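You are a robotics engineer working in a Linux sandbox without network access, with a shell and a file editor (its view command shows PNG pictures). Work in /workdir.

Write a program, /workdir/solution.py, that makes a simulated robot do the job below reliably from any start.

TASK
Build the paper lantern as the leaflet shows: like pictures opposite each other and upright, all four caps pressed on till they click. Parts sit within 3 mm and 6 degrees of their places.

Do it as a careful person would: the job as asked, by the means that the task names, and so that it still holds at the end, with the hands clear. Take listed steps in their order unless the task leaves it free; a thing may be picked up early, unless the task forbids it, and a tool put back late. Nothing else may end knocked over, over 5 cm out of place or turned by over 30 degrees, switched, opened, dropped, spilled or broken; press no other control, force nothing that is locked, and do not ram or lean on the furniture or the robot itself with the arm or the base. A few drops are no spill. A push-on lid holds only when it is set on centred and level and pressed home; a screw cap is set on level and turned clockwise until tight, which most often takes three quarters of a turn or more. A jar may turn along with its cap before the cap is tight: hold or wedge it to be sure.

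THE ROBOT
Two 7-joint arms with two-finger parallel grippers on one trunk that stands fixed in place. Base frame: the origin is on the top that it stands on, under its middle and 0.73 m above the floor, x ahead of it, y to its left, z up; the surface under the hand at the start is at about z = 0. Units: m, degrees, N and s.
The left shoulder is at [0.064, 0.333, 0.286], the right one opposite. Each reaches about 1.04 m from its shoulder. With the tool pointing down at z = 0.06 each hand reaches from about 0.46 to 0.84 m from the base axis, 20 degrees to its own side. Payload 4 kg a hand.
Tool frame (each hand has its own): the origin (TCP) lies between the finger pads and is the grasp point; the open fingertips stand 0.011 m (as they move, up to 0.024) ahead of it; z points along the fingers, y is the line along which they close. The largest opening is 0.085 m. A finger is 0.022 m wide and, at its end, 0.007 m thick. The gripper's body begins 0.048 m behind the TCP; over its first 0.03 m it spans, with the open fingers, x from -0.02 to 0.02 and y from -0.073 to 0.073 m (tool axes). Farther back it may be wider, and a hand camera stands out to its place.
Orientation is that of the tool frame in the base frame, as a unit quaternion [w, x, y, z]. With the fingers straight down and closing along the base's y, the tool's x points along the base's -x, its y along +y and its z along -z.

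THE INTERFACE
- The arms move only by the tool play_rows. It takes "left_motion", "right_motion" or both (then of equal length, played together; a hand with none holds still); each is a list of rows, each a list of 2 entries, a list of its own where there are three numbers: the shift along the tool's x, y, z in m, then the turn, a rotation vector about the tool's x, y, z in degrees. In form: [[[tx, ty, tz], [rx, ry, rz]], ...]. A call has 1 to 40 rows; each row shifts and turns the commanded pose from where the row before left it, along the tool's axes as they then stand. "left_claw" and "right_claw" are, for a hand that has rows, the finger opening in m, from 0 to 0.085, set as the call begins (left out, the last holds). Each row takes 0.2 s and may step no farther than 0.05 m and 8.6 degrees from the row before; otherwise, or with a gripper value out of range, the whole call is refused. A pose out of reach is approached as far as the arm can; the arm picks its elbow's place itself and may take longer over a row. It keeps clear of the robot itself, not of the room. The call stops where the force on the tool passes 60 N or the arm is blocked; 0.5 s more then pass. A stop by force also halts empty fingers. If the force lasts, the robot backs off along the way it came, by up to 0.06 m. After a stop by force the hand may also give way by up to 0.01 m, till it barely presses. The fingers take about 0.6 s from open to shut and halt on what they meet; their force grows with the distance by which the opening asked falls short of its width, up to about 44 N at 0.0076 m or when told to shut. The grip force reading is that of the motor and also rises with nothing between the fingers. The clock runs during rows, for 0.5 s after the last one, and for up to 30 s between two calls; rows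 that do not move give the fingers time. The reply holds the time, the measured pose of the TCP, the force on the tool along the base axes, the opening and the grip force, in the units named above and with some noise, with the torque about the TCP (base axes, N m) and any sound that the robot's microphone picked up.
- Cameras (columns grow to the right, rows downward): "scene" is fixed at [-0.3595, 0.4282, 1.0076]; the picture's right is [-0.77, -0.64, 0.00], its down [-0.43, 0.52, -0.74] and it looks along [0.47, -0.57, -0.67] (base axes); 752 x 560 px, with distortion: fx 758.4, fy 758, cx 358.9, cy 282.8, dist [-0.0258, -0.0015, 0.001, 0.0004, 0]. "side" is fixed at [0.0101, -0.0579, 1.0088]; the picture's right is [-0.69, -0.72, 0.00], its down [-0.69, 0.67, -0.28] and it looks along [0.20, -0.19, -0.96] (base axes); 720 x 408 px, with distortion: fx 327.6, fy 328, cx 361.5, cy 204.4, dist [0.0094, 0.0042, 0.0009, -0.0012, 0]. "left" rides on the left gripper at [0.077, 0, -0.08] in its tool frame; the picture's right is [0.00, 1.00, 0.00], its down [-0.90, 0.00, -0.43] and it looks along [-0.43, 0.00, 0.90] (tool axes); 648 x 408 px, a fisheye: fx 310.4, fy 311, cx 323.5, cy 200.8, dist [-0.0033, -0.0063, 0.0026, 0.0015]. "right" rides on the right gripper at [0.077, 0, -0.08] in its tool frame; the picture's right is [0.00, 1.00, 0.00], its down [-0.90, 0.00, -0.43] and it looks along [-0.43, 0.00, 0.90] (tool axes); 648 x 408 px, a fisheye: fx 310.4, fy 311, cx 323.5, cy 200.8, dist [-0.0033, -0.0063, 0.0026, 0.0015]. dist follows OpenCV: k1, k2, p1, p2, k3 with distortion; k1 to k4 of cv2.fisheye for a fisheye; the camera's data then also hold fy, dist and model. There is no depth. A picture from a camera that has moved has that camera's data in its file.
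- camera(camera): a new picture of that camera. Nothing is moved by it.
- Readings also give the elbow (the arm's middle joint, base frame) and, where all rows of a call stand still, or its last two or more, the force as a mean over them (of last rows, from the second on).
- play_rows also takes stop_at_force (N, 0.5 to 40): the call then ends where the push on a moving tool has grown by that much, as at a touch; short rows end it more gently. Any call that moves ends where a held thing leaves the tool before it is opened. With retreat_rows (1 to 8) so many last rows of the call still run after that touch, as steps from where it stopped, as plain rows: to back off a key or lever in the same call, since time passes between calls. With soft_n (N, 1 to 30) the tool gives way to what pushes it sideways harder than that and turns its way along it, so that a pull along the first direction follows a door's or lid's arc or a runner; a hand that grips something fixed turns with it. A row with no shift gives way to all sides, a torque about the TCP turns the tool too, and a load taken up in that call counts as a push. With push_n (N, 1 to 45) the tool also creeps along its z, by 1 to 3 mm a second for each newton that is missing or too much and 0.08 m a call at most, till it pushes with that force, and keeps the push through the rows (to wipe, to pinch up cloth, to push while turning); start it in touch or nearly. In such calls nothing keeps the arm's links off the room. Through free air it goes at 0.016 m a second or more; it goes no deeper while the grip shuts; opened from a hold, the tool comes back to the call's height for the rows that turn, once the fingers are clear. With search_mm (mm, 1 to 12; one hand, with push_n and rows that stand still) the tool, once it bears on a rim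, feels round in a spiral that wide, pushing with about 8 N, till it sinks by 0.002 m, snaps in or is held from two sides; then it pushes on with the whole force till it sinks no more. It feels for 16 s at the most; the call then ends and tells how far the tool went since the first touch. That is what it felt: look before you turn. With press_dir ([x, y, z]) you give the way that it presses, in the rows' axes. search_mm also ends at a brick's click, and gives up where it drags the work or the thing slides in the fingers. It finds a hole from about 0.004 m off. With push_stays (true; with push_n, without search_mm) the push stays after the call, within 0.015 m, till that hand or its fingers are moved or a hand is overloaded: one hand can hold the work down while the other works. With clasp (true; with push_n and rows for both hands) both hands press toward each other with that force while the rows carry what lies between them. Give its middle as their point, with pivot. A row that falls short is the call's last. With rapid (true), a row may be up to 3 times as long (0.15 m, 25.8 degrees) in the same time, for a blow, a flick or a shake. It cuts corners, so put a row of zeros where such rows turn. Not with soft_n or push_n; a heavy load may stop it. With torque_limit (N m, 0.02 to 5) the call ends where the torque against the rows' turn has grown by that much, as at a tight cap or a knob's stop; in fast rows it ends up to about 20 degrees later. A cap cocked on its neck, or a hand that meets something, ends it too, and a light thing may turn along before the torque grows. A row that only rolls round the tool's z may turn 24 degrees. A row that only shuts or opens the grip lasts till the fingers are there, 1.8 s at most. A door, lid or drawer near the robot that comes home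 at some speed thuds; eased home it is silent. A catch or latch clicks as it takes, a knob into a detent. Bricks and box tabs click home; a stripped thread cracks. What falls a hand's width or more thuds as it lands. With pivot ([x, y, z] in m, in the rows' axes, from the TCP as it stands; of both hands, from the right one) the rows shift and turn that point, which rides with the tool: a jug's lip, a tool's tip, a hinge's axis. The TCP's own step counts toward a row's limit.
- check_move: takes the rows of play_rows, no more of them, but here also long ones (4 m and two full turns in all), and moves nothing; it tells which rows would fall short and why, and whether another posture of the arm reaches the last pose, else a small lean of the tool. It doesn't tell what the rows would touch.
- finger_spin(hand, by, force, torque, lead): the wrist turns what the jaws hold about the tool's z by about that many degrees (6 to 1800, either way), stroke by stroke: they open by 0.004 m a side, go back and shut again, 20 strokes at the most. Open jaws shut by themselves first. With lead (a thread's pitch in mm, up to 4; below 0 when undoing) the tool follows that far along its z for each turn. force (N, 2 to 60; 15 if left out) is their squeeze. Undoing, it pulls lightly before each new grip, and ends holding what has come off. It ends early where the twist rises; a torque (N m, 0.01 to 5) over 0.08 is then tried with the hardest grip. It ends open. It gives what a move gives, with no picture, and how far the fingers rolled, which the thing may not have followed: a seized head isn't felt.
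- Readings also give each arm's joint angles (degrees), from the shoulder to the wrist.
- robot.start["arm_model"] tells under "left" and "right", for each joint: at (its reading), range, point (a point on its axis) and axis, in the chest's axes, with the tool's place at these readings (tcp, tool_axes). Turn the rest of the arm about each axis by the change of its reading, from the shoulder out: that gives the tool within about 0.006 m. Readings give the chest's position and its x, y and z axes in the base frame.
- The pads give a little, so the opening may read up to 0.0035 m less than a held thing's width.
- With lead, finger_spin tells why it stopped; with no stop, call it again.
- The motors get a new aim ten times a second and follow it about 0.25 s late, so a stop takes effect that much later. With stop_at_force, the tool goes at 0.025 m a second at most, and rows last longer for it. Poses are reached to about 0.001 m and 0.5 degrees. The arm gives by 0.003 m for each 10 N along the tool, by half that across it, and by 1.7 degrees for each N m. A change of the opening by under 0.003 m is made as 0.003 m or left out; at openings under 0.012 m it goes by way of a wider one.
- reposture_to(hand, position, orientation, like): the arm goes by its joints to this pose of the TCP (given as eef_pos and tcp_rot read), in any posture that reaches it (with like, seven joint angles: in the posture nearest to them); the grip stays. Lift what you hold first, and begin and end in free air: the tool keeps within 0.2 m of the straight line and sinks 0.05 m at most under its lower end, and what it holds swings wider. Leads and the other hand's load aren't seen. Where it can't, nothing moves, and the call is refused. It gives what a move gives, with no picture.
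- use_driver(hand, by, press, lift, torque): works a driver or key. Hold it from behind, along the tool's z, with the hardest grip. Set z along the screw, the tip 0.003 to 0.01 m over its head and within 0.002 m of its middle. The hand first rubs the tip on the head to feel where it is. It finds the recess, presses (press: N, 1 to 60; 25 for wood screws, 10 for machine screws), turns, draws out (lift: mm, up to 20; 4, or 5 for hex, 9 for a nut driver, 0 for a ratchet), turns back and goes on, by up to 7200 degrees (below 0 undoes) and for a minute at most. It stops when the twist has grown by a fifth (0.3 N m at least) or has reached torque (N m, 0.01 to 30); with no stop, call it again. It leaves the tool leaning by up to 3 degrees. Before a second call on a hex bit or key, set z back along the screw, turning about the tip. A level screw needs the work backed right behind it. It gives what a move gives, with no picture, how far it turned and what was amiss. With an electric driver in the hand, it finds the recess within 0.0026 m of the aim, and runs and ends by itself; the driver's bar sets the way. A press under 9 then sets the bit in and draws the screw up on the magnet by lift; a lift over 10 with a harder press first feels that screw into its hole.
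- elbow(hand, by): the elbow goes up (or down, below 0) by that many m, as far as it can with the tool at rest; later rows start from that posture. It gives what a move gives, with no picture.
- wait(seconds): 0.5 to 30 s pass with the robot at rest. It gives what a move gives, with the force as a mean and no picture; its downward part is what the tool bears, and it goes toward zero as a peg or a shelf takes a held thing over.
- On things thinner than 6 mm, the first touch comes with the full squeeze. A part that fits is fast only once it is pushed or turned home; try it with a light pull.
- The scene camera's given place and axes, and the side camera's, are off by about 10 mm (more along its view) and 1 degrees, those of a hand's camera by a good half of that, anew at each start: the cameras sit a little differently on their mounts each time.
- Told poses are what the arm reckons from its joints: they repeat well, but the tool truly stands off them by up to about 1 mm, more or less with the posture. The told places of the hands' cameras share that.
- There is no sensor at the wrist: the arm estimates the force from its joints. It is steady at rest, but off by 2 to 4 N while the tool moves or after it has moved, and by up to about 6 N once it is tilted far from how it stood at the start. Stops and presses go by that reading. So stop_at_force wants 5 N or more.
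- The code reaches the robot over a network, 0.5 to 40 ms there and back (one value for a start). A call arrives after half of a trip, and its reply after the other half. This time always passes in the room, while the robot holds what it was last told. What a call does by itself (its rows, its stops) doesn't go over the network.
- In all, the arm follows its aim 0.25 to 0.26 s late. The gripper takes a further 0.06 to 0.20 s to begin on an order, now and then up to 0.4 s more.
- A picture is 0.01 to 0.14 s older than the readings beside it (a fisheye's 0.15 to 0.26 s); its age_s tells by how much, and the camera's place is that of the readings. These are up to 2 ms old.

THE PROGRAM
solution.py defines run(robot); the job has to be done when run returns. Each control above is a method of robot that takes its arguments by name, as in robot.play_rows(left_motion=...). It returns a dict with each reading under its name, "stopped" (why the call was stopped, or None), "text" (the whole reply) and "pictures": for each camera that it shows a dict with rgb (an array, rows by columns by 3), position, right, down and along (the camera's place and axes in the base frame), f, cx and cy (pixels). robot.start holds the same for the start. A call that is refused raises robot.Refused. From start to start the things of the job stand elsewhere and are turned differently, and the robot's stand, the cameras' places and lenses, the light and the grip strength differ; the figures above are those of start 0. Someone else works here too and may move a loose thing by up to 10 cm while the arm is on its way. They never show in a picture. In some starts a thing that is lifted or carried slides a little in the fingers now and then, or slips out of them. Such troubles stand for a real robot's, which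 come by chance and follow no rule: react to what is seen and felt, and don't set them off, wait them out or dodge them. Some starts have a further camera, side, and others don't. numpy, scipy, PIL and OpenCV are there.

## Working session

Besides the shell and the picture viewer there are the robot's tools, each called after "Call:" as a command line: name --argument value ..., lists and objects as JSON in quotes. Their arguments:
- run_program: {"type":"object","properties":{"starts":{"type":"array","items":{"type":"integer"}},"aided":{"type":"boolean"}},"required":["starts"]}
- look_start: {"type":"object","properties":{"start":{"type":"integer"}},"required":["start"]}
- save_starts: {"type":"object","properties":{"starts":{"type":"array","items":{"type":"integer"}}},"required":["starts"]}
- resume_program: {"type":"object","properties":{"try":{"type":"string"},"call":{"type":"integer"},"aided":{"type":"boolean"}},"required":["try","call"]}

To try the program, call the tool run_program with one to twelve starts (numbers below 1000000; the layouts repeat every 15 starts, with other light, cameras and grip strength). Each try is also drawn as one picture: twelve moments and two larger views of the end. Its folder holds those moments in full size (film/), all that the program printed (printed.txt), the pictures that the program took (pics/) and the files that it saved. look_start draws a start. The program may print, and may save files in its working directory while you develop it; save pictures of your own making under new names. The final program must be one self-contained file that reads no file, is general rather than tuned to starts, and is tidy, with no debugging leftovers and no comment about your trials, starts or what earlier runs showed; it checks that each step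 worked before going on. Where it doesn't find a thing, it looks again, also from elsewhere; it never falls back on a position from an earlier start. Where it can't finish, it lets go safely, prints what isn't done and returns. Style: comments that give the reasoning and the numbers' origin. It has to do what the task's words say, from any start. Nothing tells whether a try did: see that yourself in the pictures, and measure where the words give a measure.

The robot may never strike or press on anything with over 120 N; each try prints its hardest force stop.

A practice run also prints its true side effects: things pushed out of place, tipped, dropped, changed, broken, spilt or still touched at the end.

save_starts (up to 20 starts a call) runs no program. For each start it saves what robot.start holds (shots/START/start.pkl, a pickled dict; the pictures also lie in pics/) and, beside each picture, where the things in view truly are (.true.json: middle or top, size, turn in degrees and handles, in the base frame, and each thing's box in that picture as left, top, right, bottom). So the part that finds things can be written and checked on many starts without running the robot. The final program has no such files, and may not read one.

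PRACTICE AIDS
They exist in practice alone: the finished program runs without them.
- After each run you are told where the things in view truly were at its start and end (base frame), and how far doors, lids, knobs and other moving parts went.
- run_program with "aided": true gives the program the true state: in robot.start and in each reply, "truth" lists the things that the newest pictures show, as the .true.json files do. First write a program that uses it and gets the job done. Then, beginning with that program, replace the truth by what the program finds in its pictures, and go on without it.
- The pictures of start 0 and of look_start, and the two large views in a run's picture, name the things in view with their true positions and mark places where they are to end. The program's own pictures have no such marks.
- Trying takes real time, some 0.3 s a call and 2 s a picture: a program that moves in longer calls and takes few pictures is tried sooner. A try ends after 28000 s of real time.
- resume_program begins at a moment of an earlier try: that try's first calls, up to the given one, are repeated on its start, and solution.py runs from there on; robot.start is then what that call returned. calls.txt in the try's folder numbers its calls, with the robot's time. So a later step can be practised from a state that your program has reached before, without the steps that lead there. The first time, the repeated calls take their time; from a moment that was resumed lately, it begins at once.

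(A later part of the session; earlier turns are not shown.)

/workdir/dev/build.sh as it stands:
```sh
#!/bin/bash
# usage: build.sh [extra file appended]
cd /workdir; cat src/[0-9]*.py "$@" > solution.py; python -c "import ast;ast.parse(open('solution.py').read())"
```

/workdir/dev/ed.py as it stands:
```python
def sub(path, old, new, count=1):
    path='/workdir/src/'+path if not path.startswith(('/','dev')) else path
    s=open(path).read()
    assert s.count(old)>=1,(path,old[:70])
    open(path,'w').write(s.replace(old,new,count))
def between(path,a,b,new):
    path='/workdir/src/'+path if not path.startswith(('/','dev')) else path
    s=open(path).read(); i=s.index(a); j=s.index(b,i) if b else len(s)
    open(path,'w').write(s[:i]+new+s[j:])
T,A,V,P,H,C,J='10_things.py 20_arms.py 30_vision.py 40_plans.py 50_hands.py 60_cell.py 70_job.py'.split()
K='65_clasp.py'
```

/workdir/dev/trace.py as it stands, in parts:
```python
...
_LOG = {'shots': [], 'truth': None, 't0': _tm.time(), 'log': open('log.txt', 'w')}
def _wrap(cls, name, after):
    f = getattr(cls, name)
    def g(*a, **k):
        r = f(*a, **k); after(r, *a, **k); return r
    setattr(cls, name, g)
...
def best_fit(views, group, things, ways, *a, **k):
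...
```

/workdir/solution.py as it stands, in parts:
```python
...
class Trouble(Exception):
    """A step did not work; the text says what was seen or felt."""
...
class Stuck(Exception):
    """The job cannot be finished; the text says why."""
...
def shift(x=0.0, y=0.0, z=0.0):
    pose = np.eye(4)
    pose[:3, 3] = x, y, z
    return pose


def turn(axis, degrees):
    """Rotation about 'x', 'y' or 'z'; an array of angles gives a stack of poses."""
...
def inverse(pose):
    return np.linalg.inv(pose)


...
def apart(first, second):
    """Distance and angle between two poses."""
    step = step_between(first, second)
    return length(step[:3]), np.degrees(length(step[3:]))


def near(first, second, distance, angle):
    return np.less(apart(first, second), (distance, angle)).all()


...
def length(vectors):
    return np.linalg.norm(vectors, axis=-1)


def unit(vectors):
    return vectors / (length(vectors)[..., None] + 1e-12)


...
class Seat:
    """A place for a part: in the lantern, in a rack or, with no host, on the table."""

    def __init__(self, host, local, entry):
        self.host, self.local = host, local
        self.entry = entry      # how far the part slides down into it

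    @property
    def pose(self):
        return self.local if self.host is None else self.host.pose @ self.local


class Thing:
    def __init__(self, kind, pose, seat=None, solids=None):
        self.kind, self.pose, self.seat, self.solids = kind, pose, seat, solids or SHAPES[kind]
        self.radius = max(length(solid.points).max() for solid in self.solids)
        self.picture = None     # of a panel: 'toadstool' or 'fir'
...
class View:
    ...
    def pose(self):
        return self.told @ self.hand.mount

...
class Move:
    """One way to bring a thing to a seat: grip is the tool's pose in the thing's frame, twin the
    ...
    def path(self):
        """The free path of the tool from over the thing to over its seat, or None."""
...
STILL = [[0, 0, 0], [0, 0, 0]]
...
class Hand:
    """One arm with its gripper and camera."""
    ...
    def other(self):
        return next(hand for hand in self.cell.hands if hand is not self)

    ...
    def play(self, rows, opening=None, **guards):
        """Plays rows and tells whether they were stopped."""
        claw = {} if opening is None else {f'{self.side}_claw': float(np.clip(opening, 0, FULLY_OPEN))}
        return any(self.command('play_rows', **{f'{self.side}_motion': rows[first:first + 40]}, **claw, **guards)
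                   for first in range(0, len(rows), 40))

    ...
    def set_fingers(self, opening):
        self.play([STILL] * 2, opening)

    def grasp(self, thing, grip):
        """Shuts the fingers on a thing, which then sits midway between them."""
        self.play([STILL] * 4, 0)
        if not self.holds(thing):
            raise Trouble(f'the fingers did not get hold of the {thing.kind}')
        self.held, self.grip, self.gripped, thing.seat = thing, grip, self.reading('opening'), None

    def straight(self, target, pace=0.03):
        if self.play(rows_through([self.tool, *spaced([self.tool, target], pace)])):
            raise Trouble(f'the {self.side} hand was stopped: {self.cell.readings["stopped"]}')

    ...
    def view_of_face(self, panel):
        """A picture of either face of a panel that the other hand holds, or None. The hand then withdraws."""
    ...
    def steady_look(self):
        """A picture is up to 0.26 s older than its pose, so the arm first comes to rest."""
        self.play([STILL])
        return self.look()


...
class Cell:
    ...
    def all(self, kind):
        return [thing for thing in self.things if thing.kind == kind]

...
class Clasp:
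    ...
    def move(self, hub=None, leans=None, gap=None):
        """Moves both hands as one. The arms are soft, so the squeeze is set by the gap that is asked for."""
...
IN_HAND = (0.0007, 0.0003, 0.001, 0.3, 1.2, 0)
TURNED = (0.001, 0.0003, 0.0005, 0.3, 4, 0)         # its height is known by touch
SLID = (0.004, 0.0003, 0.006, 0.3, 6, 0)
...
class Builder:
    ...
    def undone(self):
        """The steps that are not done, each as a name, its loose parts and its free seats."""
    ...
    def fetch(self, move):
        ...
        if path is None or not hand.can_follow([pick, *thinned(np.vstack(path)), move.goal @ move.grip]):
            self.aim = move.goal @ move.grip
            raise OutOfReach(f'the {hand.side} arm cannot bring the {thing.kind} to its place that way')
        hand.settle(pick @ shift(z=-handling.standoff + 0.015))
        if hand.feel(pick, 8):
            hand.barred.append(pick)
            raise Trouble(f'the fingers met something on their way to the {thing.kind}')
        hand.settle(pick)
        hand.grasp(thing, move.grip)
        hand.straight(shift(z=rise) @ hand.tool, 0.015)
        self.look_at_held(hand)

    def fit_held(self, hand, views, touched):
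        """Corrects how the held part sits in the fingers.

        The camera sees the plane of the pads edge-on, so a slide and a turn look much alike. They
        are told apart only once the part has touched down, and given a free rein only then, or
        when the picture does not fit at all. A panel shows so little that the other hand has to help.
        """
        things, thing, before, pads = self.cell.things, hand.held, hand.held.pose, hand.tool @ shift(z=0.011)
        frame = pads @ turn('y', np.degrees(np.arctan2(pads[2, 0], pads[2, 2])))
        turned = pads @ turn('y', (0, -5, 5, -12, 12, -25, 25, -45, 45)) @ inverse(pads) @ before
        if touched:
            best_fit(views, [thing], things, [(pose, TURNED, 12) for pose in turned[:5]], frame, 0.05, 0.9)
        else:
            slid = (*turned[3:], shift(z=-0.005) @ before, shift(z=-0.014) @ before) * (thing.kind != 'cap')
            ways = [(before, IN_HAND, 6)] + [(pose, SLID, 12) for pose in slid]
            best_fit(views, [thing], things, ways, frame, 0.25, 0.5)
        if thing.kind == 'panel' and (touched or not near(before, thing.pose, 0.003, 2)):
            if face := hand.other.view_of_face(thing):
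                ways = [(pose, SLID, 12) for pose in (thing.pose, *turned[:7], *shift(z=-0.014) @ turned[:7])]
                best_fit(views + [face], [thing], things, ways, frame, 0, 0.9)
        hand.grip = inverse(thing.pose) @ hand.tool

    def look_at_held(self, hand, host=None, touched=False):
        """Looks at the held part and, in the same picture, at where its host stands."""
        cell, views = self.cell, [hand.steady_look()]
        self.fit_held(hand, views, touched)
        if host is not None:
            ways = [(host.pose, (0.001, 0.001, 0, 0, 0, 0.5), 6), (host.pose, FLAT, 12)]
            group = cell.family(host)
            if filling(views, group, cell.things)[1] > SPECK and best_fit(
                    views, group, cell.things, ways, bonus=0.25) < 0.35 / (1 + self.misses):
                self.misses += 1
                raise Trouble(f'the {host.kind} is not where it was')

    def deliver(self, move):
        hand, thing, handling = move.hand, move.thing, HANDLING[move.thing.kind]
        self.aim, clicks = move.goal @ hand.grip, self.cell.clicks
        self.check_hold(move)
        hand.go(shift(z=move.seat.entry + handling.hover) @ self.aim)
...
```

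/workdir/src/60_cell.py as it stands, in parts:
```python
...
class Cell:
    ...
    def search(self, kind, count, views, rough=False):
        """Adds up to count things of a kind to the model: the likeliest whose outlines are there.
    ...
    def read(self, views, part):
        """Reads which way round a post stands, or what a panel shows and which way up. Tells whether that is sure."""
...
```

```bash
cd /workdir && cat dev/slides.py | head -30; python - <<'E'
import re,glob
import numpy as np
for f in sorted(glob.glob('runs/0[12345]*/printed.txt')):
    L=open(f).read().split('\n')
    if any('NOTE dropping' in l for l in L): continue
    for i,l in enumerate(L):
        if re.search('(panel|post) slipped out',l):
            pre=[x.strip()[:125] for x in L[max(0,i-5):i] if re.search(r'look_at_held (panel|post)\(|left the tool|thud|^MOVE',x)]
            print(f[5:19], '|', l[-40:]); [print('     ',x) for x in pre]
E
```

```text
import sys; sys.path.insert(0,'/workdir/dev')
from common import *
for d in [d for a in sys.argv[1:] for d in sorted(glob.glob('/workdir/runs/%s*'%a))]:
    if not os.path.exists(d+'/shots.pkl'): continue
    S=pickle.load(open(d+'/shots.pkl','rb'))['shots']; out=[]; last=None
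    for s in S:
        if s['cam'] not in('left','right'): continue
        i=s['held'][s['cam']=='right']
        if i is None: last=None; continue
        t=Thing(*s['things'][i][:2]); L=[x for x in s['truth'] if NAMES.get(x['name'])==t.kind]
        if not L: continue
        x=min(L,key=lambda x:length(np.array(x['centre'])-t.middle)); tool=tool_of(s['state'],s['cam'])
        loc=carry(inverse(tool),[x['centre']])[0]
        if last is None: last=carry(inverse(tool),[t.middle])[0]; out.append('\n  %d %s'%(s['n'],t.kind))
        out.append('%s t%d'%(((loc-last)*1e3).round().astype(int),x['tilt']))
    big=[o for o in ' '.join(out).split('\n') if any(abs(int(v))>2 for g in __import__('re').findall(r'\[(.*?)\]',o) for v in g.split()) or any(int(v)>2 for v in __import__('re').findall(r' t(\d+)',o))]
    print(d.split('/')[-1],*big,sep='\n')
017_start19/pr | : the panel slipped out of the left hand
      MOVE [311] t=496 left panel [0.098 0.025 0.006] cost 10 lean 1/0 cpu 0.8
020_start32/pr | s: the post slipped out of the left hand
      MOVE [158] t=235 left post [0.486 0.524 0.01 ] cost 12 lean 0/0 cpu 0.5
      [180] look_at_held post(1) 0.85 by [ 0.2  0.1 -0. ] 0.2 err [ 0.2 -0.1 -0.6] 0.1 t0
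      [182] t=263.7 play_rows stopped in row 7 (left hand): the held thing left the tool;  [] [0.5701, 0.3847, 0.1914] F [0.0, -0.6
020_start37/pr |  the panel slipped out of the right hand
      MOVE [410] t=559 right panel [0.302 0.305 0.006] cost 2 lean 0/0 cpu 0.5
021_start39/pr | : the post slipped out of the right hand
      MOVE [160] t=243 right post [0.308 0.137 0.01 ] cost 4 lean 0/0 cpu 0.5
      [179] look_at_held post(1) 0.57 by [-0.2 -0.1  0. ] 0.2 err [ 0.3  0.7 13.4] -0.0 t1
      [181] t=263.9 play_rows stopped in row 14 (right hand): the held thing left the tool [] [0.5691, -0.0243, 0.1819] F [-0.5, 1.
024_start3/pri | the panel slipped out of the right hand
      [146] look_at_held panel(1) 0.99 by [ 0.  -0.3  0.1] 0.1 err [ 0.3 -1.1  0.3] 0.2 t0 toadstool
026_start61/pr |  the panel slipped out of the right hand
      MOVE [397] t=548 right panel [0.208 0.139 0.006] to base cost 3 lean 0/0 cpu 0.3
      [420] look_at_held panel(1) 0.98 by [ 0.3 -0.6  0.1] 0.6 err [-0.4 -0.4  0.2] -0.3 t0 toadstool
      [422] t=583.6 play_rows stopped in row 14 (right hand): the held thing left the tool ['heard: thud'] [0.2625, -0.0605, 0.3216
028_start1003/ |  the panel slipped out of the right hand
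028_start1004/ | s: the post slipped out of the left hand
032_start2000/ |  the panel slipped out of the right hand
      MOVE [384] t=483 right panel [0.119 0.084 0.006] to base cost 9 lean 0/0 cpu 3.2
      [406] look_at_held panel(1) 0.52 by [ 0.5  0.  -0. ] 0.4 err [ 0.8  1.9 25. ] 0.4 t1 toadstool
      [408] t=515.9 play_rows stopped in row 12 (right hand): the held thing left the tool ['heard: thud'] [0.2916, 0.2622, 0.3304]
032_start2001/ | : the post slipped out of the right hand
      MOVE [210] t=305 right post [0.344 0.25  0.01 ] to base cost 3 lean 0/0 cpu 0.4
      [233] look_at_held post(1) 0.80 by [-0.1  0.1 -0. ] 0.1 err [ 0.1  0.1 -0.5] -0.2 t0
      [235] t=338.4 play_rows stopped in row 9 (right hand): the held thing left the tool; ['heard: thud'] [0.4277, 0.0505, 0.2331]
032_start2001/ |  the panel slipped out of the right hand
      MOVE [493] t=668 right panel [ 0.598 -0.292  0.006] to base cost 4 lean 0/0 cpu 0.4
      [512] look_at_held panel(1) 0.63 by [-0.   0.8  0. ] 0.7 err [ 0.1  0.8 25.7] 0.0 t1 toadstool
      [514] t=695.6 play_rows stopped in row 14 (right hand): the held thing left the tool ['heard: thud'] [0.4863, -0.1395, 0.3139
048_start1012/ | : the panel slipped out of the left hand
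048_start1013/ | : the post slipped out of the right hand
```

```bash
cd /workdir && python - <<'E'
import sys; sys.path.insert(0,'dev')
from ed import *
between(J,"    def fit_held(self","        if host is not None:\n","""    def fit_held(self, hand, views, touched):
        \"\"\"Fits the held part to its own hand's picture, and tells whether all looks as it was thought to be.

        The camera sees the plane of the pads edge-on, so a slide and a turn look much alike. They
        are told apart only once the part has touched down, and given a free rein only then, or
        when the picture does not fit at all.
        \"\"\"
        things, thing, before, frame = self.cell.things, hand.held, hand.held.pose, hand.pads
        turned = frame @ turn('y', (0, -5, 5, -12, 12, -25, 25, -45, 45)) @ inverse(frame) @ before
        if touched:
            score = best_fit(views, [thing], things, [(pose, TURNED, 12) for pose in turned[:5]], frame, 0.05, 0.9)
        else:
            slid = (*turned[3:], shift(z=-0.005) @ before, shift(z=-0.014) @ before) * (thing.kind != 'cap')
            ways = [(before, IN_HAND, 6)] + [(pose, SLID, 12) for pose in slid]
            score = best_fit(views, [thing], things, ways, frame, 0.25, 0.5)
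        return score > 0.85 and near(before, thing.pose, 0.003, 2)

    def fit_face(self, hand, views):
        \"\"\"Has the other hand look at a held panel's face. One that has turned would prise the posts apart.

        The two arms agree to about 2 mm only, so what is found counts only if it is farther off than that.
        \"\"\"
        panel, before, frame = hand.held, hand.held.pose, hand.pads
        if face := hand.other.view_of_face(panel):
            turned = frame @ turn('y', (0, -10, 10, -20, 20, -32, 32)) @ inverse(frame) @ before
            ways = [(shift(z=z) @ pose, SLID, 12) for z in (0, -0.014, -0.028, 0.014, 0.028) for pose in turned]
            score = best_fit(views + [face], [panel], self.cell.things, ways, frame, bonus=0.02)
            if score < 0.45 or near(before, panel.pose, 0.003, 1.5):
                panel.pose = before

    def look_at_held(self, hand, host=None, touched=False):
        \"\"\"Corrects how the held part sits in the fingers and, in the same picture, where its host stands.\"\"\"
        cell, thing, views = self.cell, hand.held, [hand.steady_look()]
        as_thought = self.fit_held(hand, views, touched)
        if thing.kind == 'panel' and (host is not None or not as_thought):
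            self.fit_face(hand, views)
        hand.grip = inverse(thing.pose) @ hand.tool
""")
sub(H,"""    @property
    def joints(self):
""","""    @property
    def pads(self):
        \"\"\"The frame in which a held part can slide and turn: y is the closing line, z as steep as can be.\"\"\"
        pads = self.tool @ shift(z=0.011)
        return pads @ turn('y', np.degrees(np.arctan2(pads[2, 0], pads[2, 2])))

    @property
    def joints(self):
""")
sub(J,"""        hand.grasp(thing, move.grip)
        hand.straight(shift(z=rise) @ hand.tool, 0.015)
        self.look_at_held(hand)
""","""        back = thing.host and Move(hand, thing, move.grip, thing.seat, inverse(thing.seat.pose) @ thing.pose, 0)
        hand.grasp(thing, move.grip)
        hand.straight(shift(z=rise) @ hand.tool, 0.015)
        self.look_at_held(hand)
        if back and apart(move.grip, hand.grip)[0] > 0.015:     # half of the hold is gone: it would fall on the way
            hand.straight(shift(z=rise) @ back.goal @ hand.grip, 0.005)
            self.deliver(back)
            raise Trouble(f'the {thing.kind} had slid in the fingers and was put back')
""")
E
cat > dev/twist.py <<'E'


# ===== development: mislead the model about how a panel is held =====
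_grasp = Hand.grasp
_TW = np.random.default_rng(int(_tm.time() * 1e6) % 2 ** 32)
def _misgrasp(self, thing, grip):
    _grasp(self, thing, grip)
    if thing.kind == 'panel' and not hasattr(thing, 'twisted'):
        thing.twisted = True; k = _TW.uniform()
        if k < 0.3:     # a real slide of 24 mm in the slot
            held, self.held = self.held, None
            self.set_fingers(0.012); self.straight(shift(z=0.024) @ self.tool, 0.015); self.play([STILL] * 4, 0); self.held = held
            print('NOTE slid by 24'); _LOG['sunk'] = True
        elif k < 0.85: _LOG['twist'] = (_TW.choice((-1, 1)) * _TW.uniform(2, 18), _TW.uniform(0, 0.012))
Hand.grasp = _misgrasp
_straight = Hand.straight
def _short(self, target, pace=0.03):
    if _LOG.pop('sunk', None): target = shift(z=-0.024) @ target
    return _straight(self, target, pace)
Hand.straight = _short
_lah = Builder.look_at_held
def _mislook(self, hand, host=None, touched=False):
    if _LOG.get('twist') and (host is not None or _TW.uniform() < 0.5):
        a, z = _LOG.pop('twist'); print('NOTE model turned by %.1f, raised by %.1f' % (a, z * 1e3))
        hand.grip = hand.grip @ shift(z=0.011) @ turn('y', a) @ shift(z=z - 0.011); hand.held.pose = hand.tool @ inverse(hand.grip)
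    return _lah(self, hand, host, touched)
Builder.look_at_held = _mislook
_wrap(Hand, 'view_of_face', lambda r, s, p: print('    [%d] face view' % _LOG['spy'].n, r and ('%.2f at %.2f' % (abs(unit(r.eye - p.middle) @ p.pose[:3, 1]), length(r.eye - p.middle)))))
_adv = Builder.advance
def _advance(self):
    if 'crown' in self.undone()[0][0]: raise Stuck('PANELS DONE')
    return _adv(self)
Builder.advance = _advance
E
dev/build.sh dev/trace.py dev/twist.py && python -c "import ast;ast.parse(open('solution.py').read())"; awk 'length>120' src/*.py
```

```text
(no output)
```

Call:
run_program --starts '[2028,2029,2030,2031]' --aided true

```text
start 2028: the program ran to its end; ended at 631 s after 472 calls; force stops 0; side effects: none; picture: runs/079_start2028/film.png
truly, at the start (base frame, m): lantern base middle [0.468, 0.016, 0.013], turned 157.0 degrees; battery candle middle [0.621, -0.165, 0.036], turned -122.0 degrees; grooved post middle [0.37, 0.16, 0.095], turned 90.0 degrees; grooved post middle [0.37, 0.21, 0.095], turned -180.0 degrees; grooved post middle [0.37, 0.26, 0.095], turned 90.0 degrees; grooved post middle [0.37, 0.31, 0.095], turned 0.0 degrees; toadstool panel middle [0.506, -0.322, 0.071], turned 57.0 degrees; fir panel middle [0.468, -0.297, 0.071], turned 57.0 degrees; toadstool panel middle [0.393, -0.249, 0.071], turned 57.0 degrees; fir panel middle [0.431, -0.273, 0.071], turned 57.0 degrees; crown frame middle [0.51, 0.35, 0.006], turned 96.0 degrees; post cap middle [0.639, 0.172, 0.011], turned 50.0 degrees; post cap middle [0.618, -0.009, 0.011], turned 107.0 degrees; post cap middle [0.409, -0.129, 0.011], turned -164.0 degrees; post cap middle [0.636, 0.055, 0.011], turned 165.0 degrees; panel rack middle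 [0.451, -0.286, 0.014], turned 57.0 degrees
truly, at the end (base frame, m): lantern base middle [0.468, 0.016, 0.013], turned 157.0 degrees; battery candle middle [0.467, 0.017, 0.052], turned -85.0 degrees; grooved post middle [0.391, -0.014, 0.097], turned -23.0 degrees; grooved post middle [0.437, 0.092, 0.097], turned -113.0 degrees; grooved post middle [0.544, 0.046, 0.097], turned 157.0 degrees; grooved post middle [0.498, -0.06, 0.097], turned 67.0 degrees; toadstool panel middle [0.521, -0.008, 0.091], turned 66.0 degrees; fir panel middle [0.46, -0.291, 0.071], turned 58.0 degrees; toadstool panel middle [0.387, -0.245, 0.071], turned 58.0 degrees; fir panel middle [0.422, -0.268, 0.071], turned 58.0 degrees; crown frame middle [0.51, 0.35, 0.006], turned 96.0 degrees; post cap middle [0.639, 0.172, 0.011], turned 50.0 degrees; post cap middle [0.618, -0.009, 0.011], turned 107.0 degrees; post cap middle [0.409, -0.129, 0.011], turned -164.0 degrees; post cap middle [0.636, 0.055, 0.011], turned 165.0 degrees

start 2029: the program ran to its end; ended at 836 s after 652 calls; force stops 0; side effects: none; picture: runs/079_start2029/film.png
truly, at the start (base frame, m): lantern base middle [0.105, -0.169, 0.013], turned -96.0 degrees; battery candle middle [-0.049, -0.154, 0.036], turned 4.0 degrees; grooved post middle [0.178, -0.407, 0.095], turned -61.0 degrees; grooved post middle [0.202, -0.451, 0.095], turned 29.0 degrees; grooved post middle [0.226, -0.495, 0.095], turned -61.0 degrees; grooved post middle [0.25, -0.538, 0.095], turned -151.0 degrees; toadstool panel middle [0.098, 0.025, 0.071], turned -92.0 degrees; fir panel middle [0.143, 0.023, 0.071], turned -92.0 degrees; toadstool panel middle [0.233, 0.02, 0.071], turned -92.0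 degrees; fir panel middle [0.188, 0.022, 0.071], turned -92.0 degrees; crown frame middle [0.032, -0.529, 0.006], turned 106.0 degrees; post cap middle [-0.027, -0.314, 0.011], turned -84.0 degrees; post cap middle [0.26, -0.26, 0.011], turned 152.0 degrees; post cap middle [0.247, -0.119, 0.011], turned 151.0 degrees; post cap middle [-0.107, -0.333, 0.011], turned -5.0 degrees; paper lantern leaflet middle [0.407, -0.204, 0.133], turned -90.0 degrees
truly, at the end (base frame, m): lantern base middle [0.105, -0.169, 0.013], turned -96.0 degrees; battery candle middle [0.104, -0.169, 0.052], turned 26.0 degrees; grooved post middle [0.041, -0.22, 0.097], turned -6.0 degrees; grooved post middle [0.169, -0.117, 0.097], turned 174.0 degrees; grooved post middle [0.156, -0.232, 0.097], turned 84.0 degrees; grooved post middle [0.053, -0.105, 0.097], turned -96.0 degrees; toadstool panel middle [0.048, -0.162, 0.091], turned -96.0 degrees; fir panel middle [0.098, -0.226, 0.091], turned -6.0 degrees; toadstool panel middle [0.162, -0.174, 0.091], turned -96.0 degrees; fir panel middle [0.11, -0.11, 0.091], turned 174.0 degrees; crown frame middle [0.032, -0.529, 0.006], turned 106.0 degrees; post cap middle [-0.027, -0.314, 0.011], turned -84.0 degrees; post cap middle [0.26, -0.26, 0.011], turned 152.0 degrees; post cap middle [0.247, -0.119, 0.011], turned 151.0 degrees; post cap middle [-0.107, -0.333, 0.011], turned -5.0 degrees

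start 2030: the program ran to its end; ended at 751 s after 573 calls; force stops 0; side effects: none; picture: runs/079_start2030/film.png
truly, at the start (base frame, m): lantern base middle [0.403, 0.237, 0.013], turned -160.0 degrees; battery candle middle [0.371, -0.004, 0.036], turned -135.0 degrees; grooved post middle [0.453, 0.424, 0.095], turned 49.0 degrees; grooved post middle [0.487, 0.462, 0.095], turned 139.0 degrees; grooved post middle [0.52, 0.499, 0.095], turned 49.0 degrees; grooved post middle [0.553, 0.537, 0.095], turned -41.0 degrees; toadstool panel middle [0.242, 0.024, 0.071], turned 64.0 degrees; fir panel middle [0.201, 0.044, 0.071], turned 64.0 degrees; toadstool panel middle [0.12, 0.083, 0.071], turned 64.0 degrees; fir panel middle [0.16, 0.063, 0.071], turned 64.0 degrees; crown frame middle [0.689, 0.441, 0.006], turned -24.0 degrees; post cap middle [0.221, 0.211, 0.011], turned -88.0 degrees; post cap middle [0.452, 0.093, 0.011], turned 66.0 degrees; post cap middle [0.507, 0.322, 0.011], turned -109.0 degrees; post cap middle [0.468, 0.043, 0.011], turned -26.0 degrees; paper lantern leaflet middle [0.259, 0.551, 0.133], turned 36.0 degrees
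truly, at the end (base frame, m): lantern base middle [0.403, 0.237, 0.013], turned -160.0 degrees; battery candle middle [0.402, 0.237, 0.052], turned -116.0 degrees; grooved post middle [0.484, 0.203, 0.097], turned 110.0 degrees; grooved post middle [0.439, 0.311, 0.097], turned -161.0 degrees; grooved post middle [0.353, 0.158, 0.101], turned 20.0 degrees; grooved post middle [0.329, 0.272, 0.097], turned -71.0 degrees; toadstool panel middle [0.384, 0.291, 0.091], turned -161.0 degrees; fir panel middle [0.201, 0.043, 0.071], turned 64.0 degrees; toadstool panel middle [0.41, 0.176, 0.18], turned -159.0 degrees; fir panel middle [0.161, 0.063, 0.071], turned 64.0 degrees; crown frame middle [0.689, 0.441, 0.006], turned -24.0 degrees; post cap middle [0.221, 0.211, 0.011], turned -88.0 degrees; post cap middle [0.452, 0.093, 0.011], turned 66.0 degrees; post cap middle [0.507, 0.322, 0.011], turned -109.0 degrees; post cap middle [0.468, 0.043, 0.011], turned -26.0 degrees; paper lantern leaflet middle [0.259, 0.551, 0.133], turned 36.0 degrees

start 2031: the program ran to its end; ended at 975 s after 745 calls; force stops 0; side effects: none; picture: runs/079_start2031/film.png
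truly, at the start (base frame, m): lantern base middle [0.384, -0.021, 0.013], turned 14.0 degrees; battery candle middle [0.523, 0.038, 0.036], turned -4.0 degrees; grooved post middle [0.327, 0.203, 0.095], turned 71.0 degrees; grooved post middle [0.343, 0.25, 0.095], turned 161.0 degrees; grooved post middle [0.36, 0.297, 0.095], turned 71.0 degrees; grooved post middle [0.376, 0.344, 0.095], turned -19.0 degrees; toadstool panel middle [0.599, -0.292, 0.071], turned 85.0 degrees; fir panel middle [0.554, -0.288, 0.071], turned 85.0 degrees; toadstool panel middle [0.464, -0.28, 0.071], turned 85.0 degrees; fir panel middle [0.509, -0.284, 0.071], turned 85.0 degrees; crown frame middle [0.525, 0.17, 0.006], turned -89.0 degrees; post cap middle [0.657, 0.088, 0.011], turned 124.0 degrees; post cap middle [0.56, -0.032, 0.011], turned 48.0 degrees; post cap middle [0.66, 0.025, 0.011], turned 83.0 degrees; post cap middle [0.593, -0.158, 0.011], turned 120.0 degrees; panel rack middle [0.533, -0.287, 0.014], turned 85.0 degrees
truly, at the end (base frame, m): lantern base middle [0.384, -0.021, 0.013], turned 14.0 degrees; battery candle middle [0.384, -0.021, 0.052], turned -20.0 degrees; grooved post middle [0.454, -0.064, 0.097], turned 102.0 degrees; grooved post middle [0.427, 0.049, 0.097], turned -166.0 degrees; grooved post middle [0.341, -0.091, 0.097], turned 13.0 degrees; grooved post middle [0.314, 0.022, 0.097], turned -76.0 degrees; toadstool panel middle [0.397, -0.077, 0.091], turned -166.0 degrees; fir panel middle [0.328, -0.033, 0.091], turned 103.0 degrees; toadstool panel middle [0.371, 0.036, 0.091], turned -167.0 degrees; fir panel middle [0.441, -0.008, 0.091], turned 103.0 degrees; crown frame middle [0.525, 0.17, 0.006], turned -89.0 degrees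; post cap middle [0.657, 0.088, 0.011], turned 124.0 degrees; post cap middle [0.56, -0.032, 0.011], turned 48.0 degrees; post cap middle [0.66, 0.025, 0.011], turned 83.0 degrees; post cap middle [0.593, -0.158, 0.011], turned 120.0 degrees
```

```bash
cd /workdir && for s in 2028 2029 2030 2031; do echo "== $s"; sed -n '/^MOVE.*panel/,$p' runs/079_start$s/printed.txt | grep "NOTE\|fit_held\|fit_face\|face view\|Going\|Cannot\|check_part panel\|MOVE\|Error\|line " | head -30 | cut -c1-120; done
```

```text
== 2028
MOVE [336] t=410 right panel [ 0.504 -0.32   0.006] to base cost 2 lean 0/0 cpu 0.3
    [360] fit_held panel(1) 0.98 by [-0.4 -0.1  0. ] 0.3 err [-0.1  0.9  0.3] 0.2 t0 toadstool
    [365] fit_held panel(1) 0.94 by [-0.4  0.1 -0.1] 0.1 err [-0.3  0.9  0.2] 0.3 t0 toadstool
    [375] face view 0.88 at 0.30
    [375] fit_face panel(1) 0.30 by [-0.2 -0.3  0.9] 0.1 err [-0.5  0.6  1.1] 0.3 t0 toadstool
    [406] check_part panel(1) 0.89 by [0.1 0.  0. ] 0.3 err [-0.6  1.5  0. ] 0.7 t0 toadstool
MOVE [406] t=499 left panel [ 0.391 -0.247  0.006] to base cost 1 lean 0/0 cpu 0.1
NOTE model turned by -18.0, raised by 7.8
    [431] fit_held panel(1) 0.97 by [ 7.7 12.  -9.8] 17.4 err [ 0.  -0.3  1. ] -0.2 t1 toadstool
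Going on after this: no free path for the right hand
MOVE [440] t=544 left panel [ 0.387 -0.245  0.066] to base cost 19 lean 18/18 cpu 0.0
Going on after this: no free path for the right hand
MOVE [441] t=544 left panel [ 0.387 -0.245  0.066] to base cost 177 lean 18/18 cpu 0.4
Going on after this: no free path for the right hand
Going on after this: every way with the panel has failed once
MOVE [442] t=544 left panel [ 0.387 -0.245  0.066] to base cost 19 lean 18/18 cpu 0.0
Going on after this: no free path for the right hand
MOVE [443] t=544 left panel [ 0.387 -0.245  0.066] to base cost 177 lean 18/18 cpu 0.4
Going on after this: no free path for the right hand
Going on after this: every way with the panel has failed once
MOVE [444] t=544 left panel [ 0.387 -0.245  0.066] to base cost 19 lean 18/18 cpu 0.0
Going on after this: no free path for the right hand
MOVE [445] t=544 left panel [ 0.387 -0.245  0.066] to base cost 177 lean 18/18 cpu 0.4
Going on after this: no free path for the right hand
Going on after this: every way with the panel has failed once
MOVE [446] t=544 left panel [ 0.387 -0.245  0.066] to base cost 19 lean 18/18 cpu 0.0
Going on after this: no free path for the right hand
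MOVE [447] t=544 left panel [ 0.387 -0.245  0.066] to base cost 177 lean 18/18 cpu 0.6
Going on after this: no free path for the right hand
Going on after this: every way with the panel has failed once
== 2029
MOVE [356] t=462 left panel [0.099 0.026 0.006] to base cost 10 lean 0/0 cpu 0.6
NOTE model turned by -15.2, raised by 8.2
    [381] fit_held panel(1) 0.99 by [  0.1  12.  -10.1] 15.4 err [-0.5 -0.7  3.3] 0.1 t0 toadstool
    [397] face view 0.67 at 0.38
    [397] fit_face panel(1) 0.85 by [-0.4  0.2 -4.3] 0.0 err [-0.9  0.4 -0.9] 0.1 t0 toadstool
    [403] fit_held panel(1) 0.95 by [ 0.2 -0.1  0.2] 0.3 err [ 0.1  0.1 -1.1] 0.1 t0 toadstool
    [403] face view None
    [433] check_part panel(1) 0.85 by [ 0.8 -0.   0.2] 0.1 err [ 0.3 -0.1  0.2] 0.0 t0 toadstool
MOVE [433] t=571 left panel [0.235 0.021 0.006] to base cost 2 lean 0/0 cpu 0.1
    [452] fit_held panel(1) 0.95 by [-0.4  0.3  0.3] 0.2 err [-0.7 -0.2 -0.6] 0.2 t1 toadstool
NOTE model turned by -5.7, raised by 1.1
    [457] fit_held panel(1) 0.67 by [ 0.4  0.3 -0.4] 0.4 err [-0.2 -3.6  0.9] 0.6 t0 toadstool
    [475] face view 0.43 at 0.30
    [475] fit_face panel(1) 0.89 by [0.4 3.1 1.4] 4.5 err [ 0.2 -0.5  2.3] 0.6 t0 toadstool
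    [506] check_part panel(1) 0.80 by [-0.2  0.1  0.1] 0.1 err [-0.3 -0.6  0.1] 0.1 t0 toadstool
MOVE [506] t=670 left panel [0.145 0.023 0.006] to base cost 43 lean 15/15 cpu 0.7
    [522] fit_held panel(1) 0.97 by [-0.5  0.2  0.1] 0.4 err [-0.9  1.  -0.1] 0.3 t0 fir
    [527] fit_held panel(1) 0.98 by [-0.4  0.3  0.1] 0.4 err [-0.7  0.5 -0.6] 0.1 t0 fir
    [527] face view None
    [553] fit_held panel(1) 0.98 by [ 0.2 -0.  -0. ] 0.2 err [-0.8  0.3  0. ] 0.1 t0 fir
    [553] face view None
    [583] check_part panel(1) 0.98 by [0.  0.4 0. ] 0.2 err [0.5 0.5 0. ] 0.3 t0 fir
MOVE [583] t=752 left panel [0.191 0.022 0.006] to base cost 4 lean 0/0 cpu 0.1
    [602] fit_held panel(1) 0.90 by [-0.1  0.6  0.3] 0.3 err [ 0.1 -0.8  0.5] 0.2 t0 fir
    [607] fit_held panel(1) 0.94 by [ 0.2 -0.3 -0.2] 0.1 err [-0.9  0.2 -0.3] 0.5 t0 fir
    [614] face view 0.72 at 0.30
    [614] fit_face panel(1) 0.95 by [ 0.1 -0.  -0.1] 0.0 err [-0.8  0.2 -0.4] 0.5 t0 fir
    [647] check_part panel(1) 0.82 by [0.1 0.7 0.1] 0.5 err [ 0.8 -0.1  0.1] 0.0 t0 fir
Cannot finish: PANELS DONE
== 2030
MOVE [331] t=402 left panel [0.241 0.025 0.006] to base cost 5 lean 0/0 cpu 0.8
NOTE slid by 24
    [355] fit_held panel(1) 0.70 by [-0.4 -0.4 -0.2] 0.4 err [-0.4  0.4 24.4] 0.4 t1 toadstool
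    [367] face view 0.49 at 0.37
    [367] fit_face panel(1) 0.85 by [ -0.3  -0.6 -24.4] 0.8 err [-0.7 -0.2  0. ] 0.4 t1 toadstool
    [372] fit_held panel(1) 0.86 by [ 0.5 -0.3  0.2] 0.3 err [-0.1 -0.3  0.3] 0.4 t1 toadstool
    [384] face view 0.48 at 0.37
    [384] fit_face panel(1) 0.90 by [ 0.6  0.6 -0.9] 0.3 err [ 0.4  0.3 -0.6] 0.4 t1 toadstool
Going on after this: the panel had slid in the fingers and was put back
MOVE [434] t=560 left panel [0.243 0.025 0.006] to base cost 5 lean 0/0 cpu 0.9
    [457] fit_held panel(1) 0.94 by [-0.1 -0.2 -0.3] 0.2 err [ 0.5 -0.   0.5] 0.2 t0 toadstool
    [462] fit_held panel(1) 0.90 by [ 0.2 -0.1 -0.1] 0.1 err [-0.5 -0.3  0.1] 0.6 t0 toadstool
    [471] face view 0.87 at 0.29
    [471] fit_face panel(1) 0.85 by [0.9 0.2 0. ] 0.1 err [ 0.4 -0.1  0.1] 0.6 t0 toadstool
    [486] fit_held panel(1) 0.80 by [8.9 3.4 0.9] 10.1 err [ 9.1  2.9 -5.3] 0.5 t0 toadstool
    [495] face view 0.88 at 0.29
    [495] fit_face panel(1) 0.88 by [-8.5 -2.9  5.4] 10.2 err [0.6 0.  0.2] 0.5 t0 toadstool
    [525] check_part panel(1) 0.84 by [ 0.1 -0.5  0.2] 0.1 err [0.5 0.  0.2] 0.6 t0 toadstool
MOVE [525] t=681 right panel [0.12  0.083 0.006] to base cost 9 lean 0/0 cpu 1.9
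    [548] fit_held panel(1) 0.98 by [ 0.1 -0.1  0.1] 0.0 err [-0.1 -0.3 -0.5] 0.2 t0 toadstool
NOTE model turned by 16.4, raised by 2.6
    [554] fit_held panel(1) 0.54 by [-0.   0.3 -0. ] 0.0 err [12.8  4.8  4. ] 0.2 t0 toadstool
    [561] face view 0.87 at 0.29
    [561] fit_face panel(1) 0.43 by [-12.8  -4.1  -2.7] 16.5 err [-0.   0.7  1.3] 0.1 t0 toadstool
Going on after this: the right hand does not come to its place
Going on after this: every way with the panel has failed once
Going on after this: none of the usual grips serves for the panel
Cannot finish: neither arm can bring the panel to its place
== 2031
MOVE [351] t=443 right panel [ 0.461 -0.281  0.006] to base cost 4 lean 0/0 cpu 0.8
NOTE model turned by -3.2, raised by 3.4
    [372] fit_held panel(1) 0.75 by [-0.2  0.1 -0.1] 0.3 err [-1.6 -1.5  3.7] 0.4 t1 toadstool
    [384] face view 0.85 at 0.29
    [384] fit_face panel(1) 0.71 by [-0.1  1.5 -4.4] 3.2 err [-1.6  0.  -0.7] 0.4 t1 toadstool
    [389] fit_held panel(1) 0.96 by [-0.4  0.5 -0.2] 0.4 err [-0.6 -0.9  2.2] 0.5 t0 toadstool
    [397] face view 0.88 at 0.29
    [397] fit_face panel(1) 0.94 by [ 0.6  0.3 -1.6] 0.4 err [-0.  -0.6  0.5] 0.5 t0 toadstool
    [428] check_part panel(1) 0.96 by [ 0.1 -0.2  0.1] 0.1 err [-0.9 -0.8  0.1] -0.1 t0 toadstool
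MOVE [428] t=552 right panel [ 0.596 -0.292  0.006] to base cost 4 lean 0/0 cpu 0.4
    [448] fit_held panel(1) 0.72 by [-0.   0.1 -0. ] 0.2 err [-1.6  0.7 26.3] -0.6 t1 toadstool
    [459] face view 0.81 at 0.29
    [459] fit_face panel(1) 0.63 by [  0.1   0.4 -25.1] 0.2 err [-1.5  1.2  1.2] -0.6 t1 toadstool
    [464] fit_held panel(1) 0.96 by [-0.4 -0.2  0.1] 0.2 err [-1.1  1.2  0.9] -0.2 t1 toadstool
    [475] face view 0.80 at 0.29
    [475] fit_face panel(1) 0.60 by [-0.1 -0.6 -0.2] 0.2 err [-1.2  0.6  0.7] -0.2 t1 toadstool
Going on after this: the panel slipped out of the right hand
MOVE [532] t=690 right panel [ 0.596 -0.293  0.006] to base cost 9 lean 5/0 cpu 0.4
    [554] fit_held panel(1) 0.96 by [-0.1 -0.6  0.1] 0.5 err [-0.6  0.   0. ] -0.4 t5 toadstool
    [559] fit_held panel(1) 0.96 by [ 0.1  0.2 -0.1] 0.1 err [-1.  -0.6 -0.6] -0.1 t0 toadstool
    [568] face view 0.88 at 0.29
    [568] fit_face panel(1) 0.94 by [0.9 0.3 1.4] 0.2 err [-0.1 -0.3  0.7] -0.1 t0 toadstool
    [598] check_part panel(1) 0.91 by [-0.1  0.3  0.1] 0.2 err [-0.7 -0.5  0.1] -0.4 t0 toadstool
MOVE [598] t=771 right panel [ 0.547 -0.288  0.006] to base cost 3 lean 1/0 cpu 0.7
    [614] fit_held panel(1) 0.96 by [-0.  -0.9  0.1] 0.8 err [-0.7  0.7 -0.4] 0.1 t1 fir
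NOTE model turned by 16.9, raised by 7.1
    [619] fit_held panel(1) 0.76 by [-0.1 -0.2  0.1] 0.2 err [-4.  13.9  8.2] 0.2 t1 fir
    [633] face view 0.75 at 0.29
    [633] fit_face panel(1) 0.66 by [  3.6 -14.3  -6.8] 16.0 err [-0.4 -0.5  2.3] 0.3 t1 fir
    [666] check_part panel(1) 0.93 by [0.4 0.1 0.1] 0.4 err [-0.4 -1.2  0.1] 0.3 t0 fir
```

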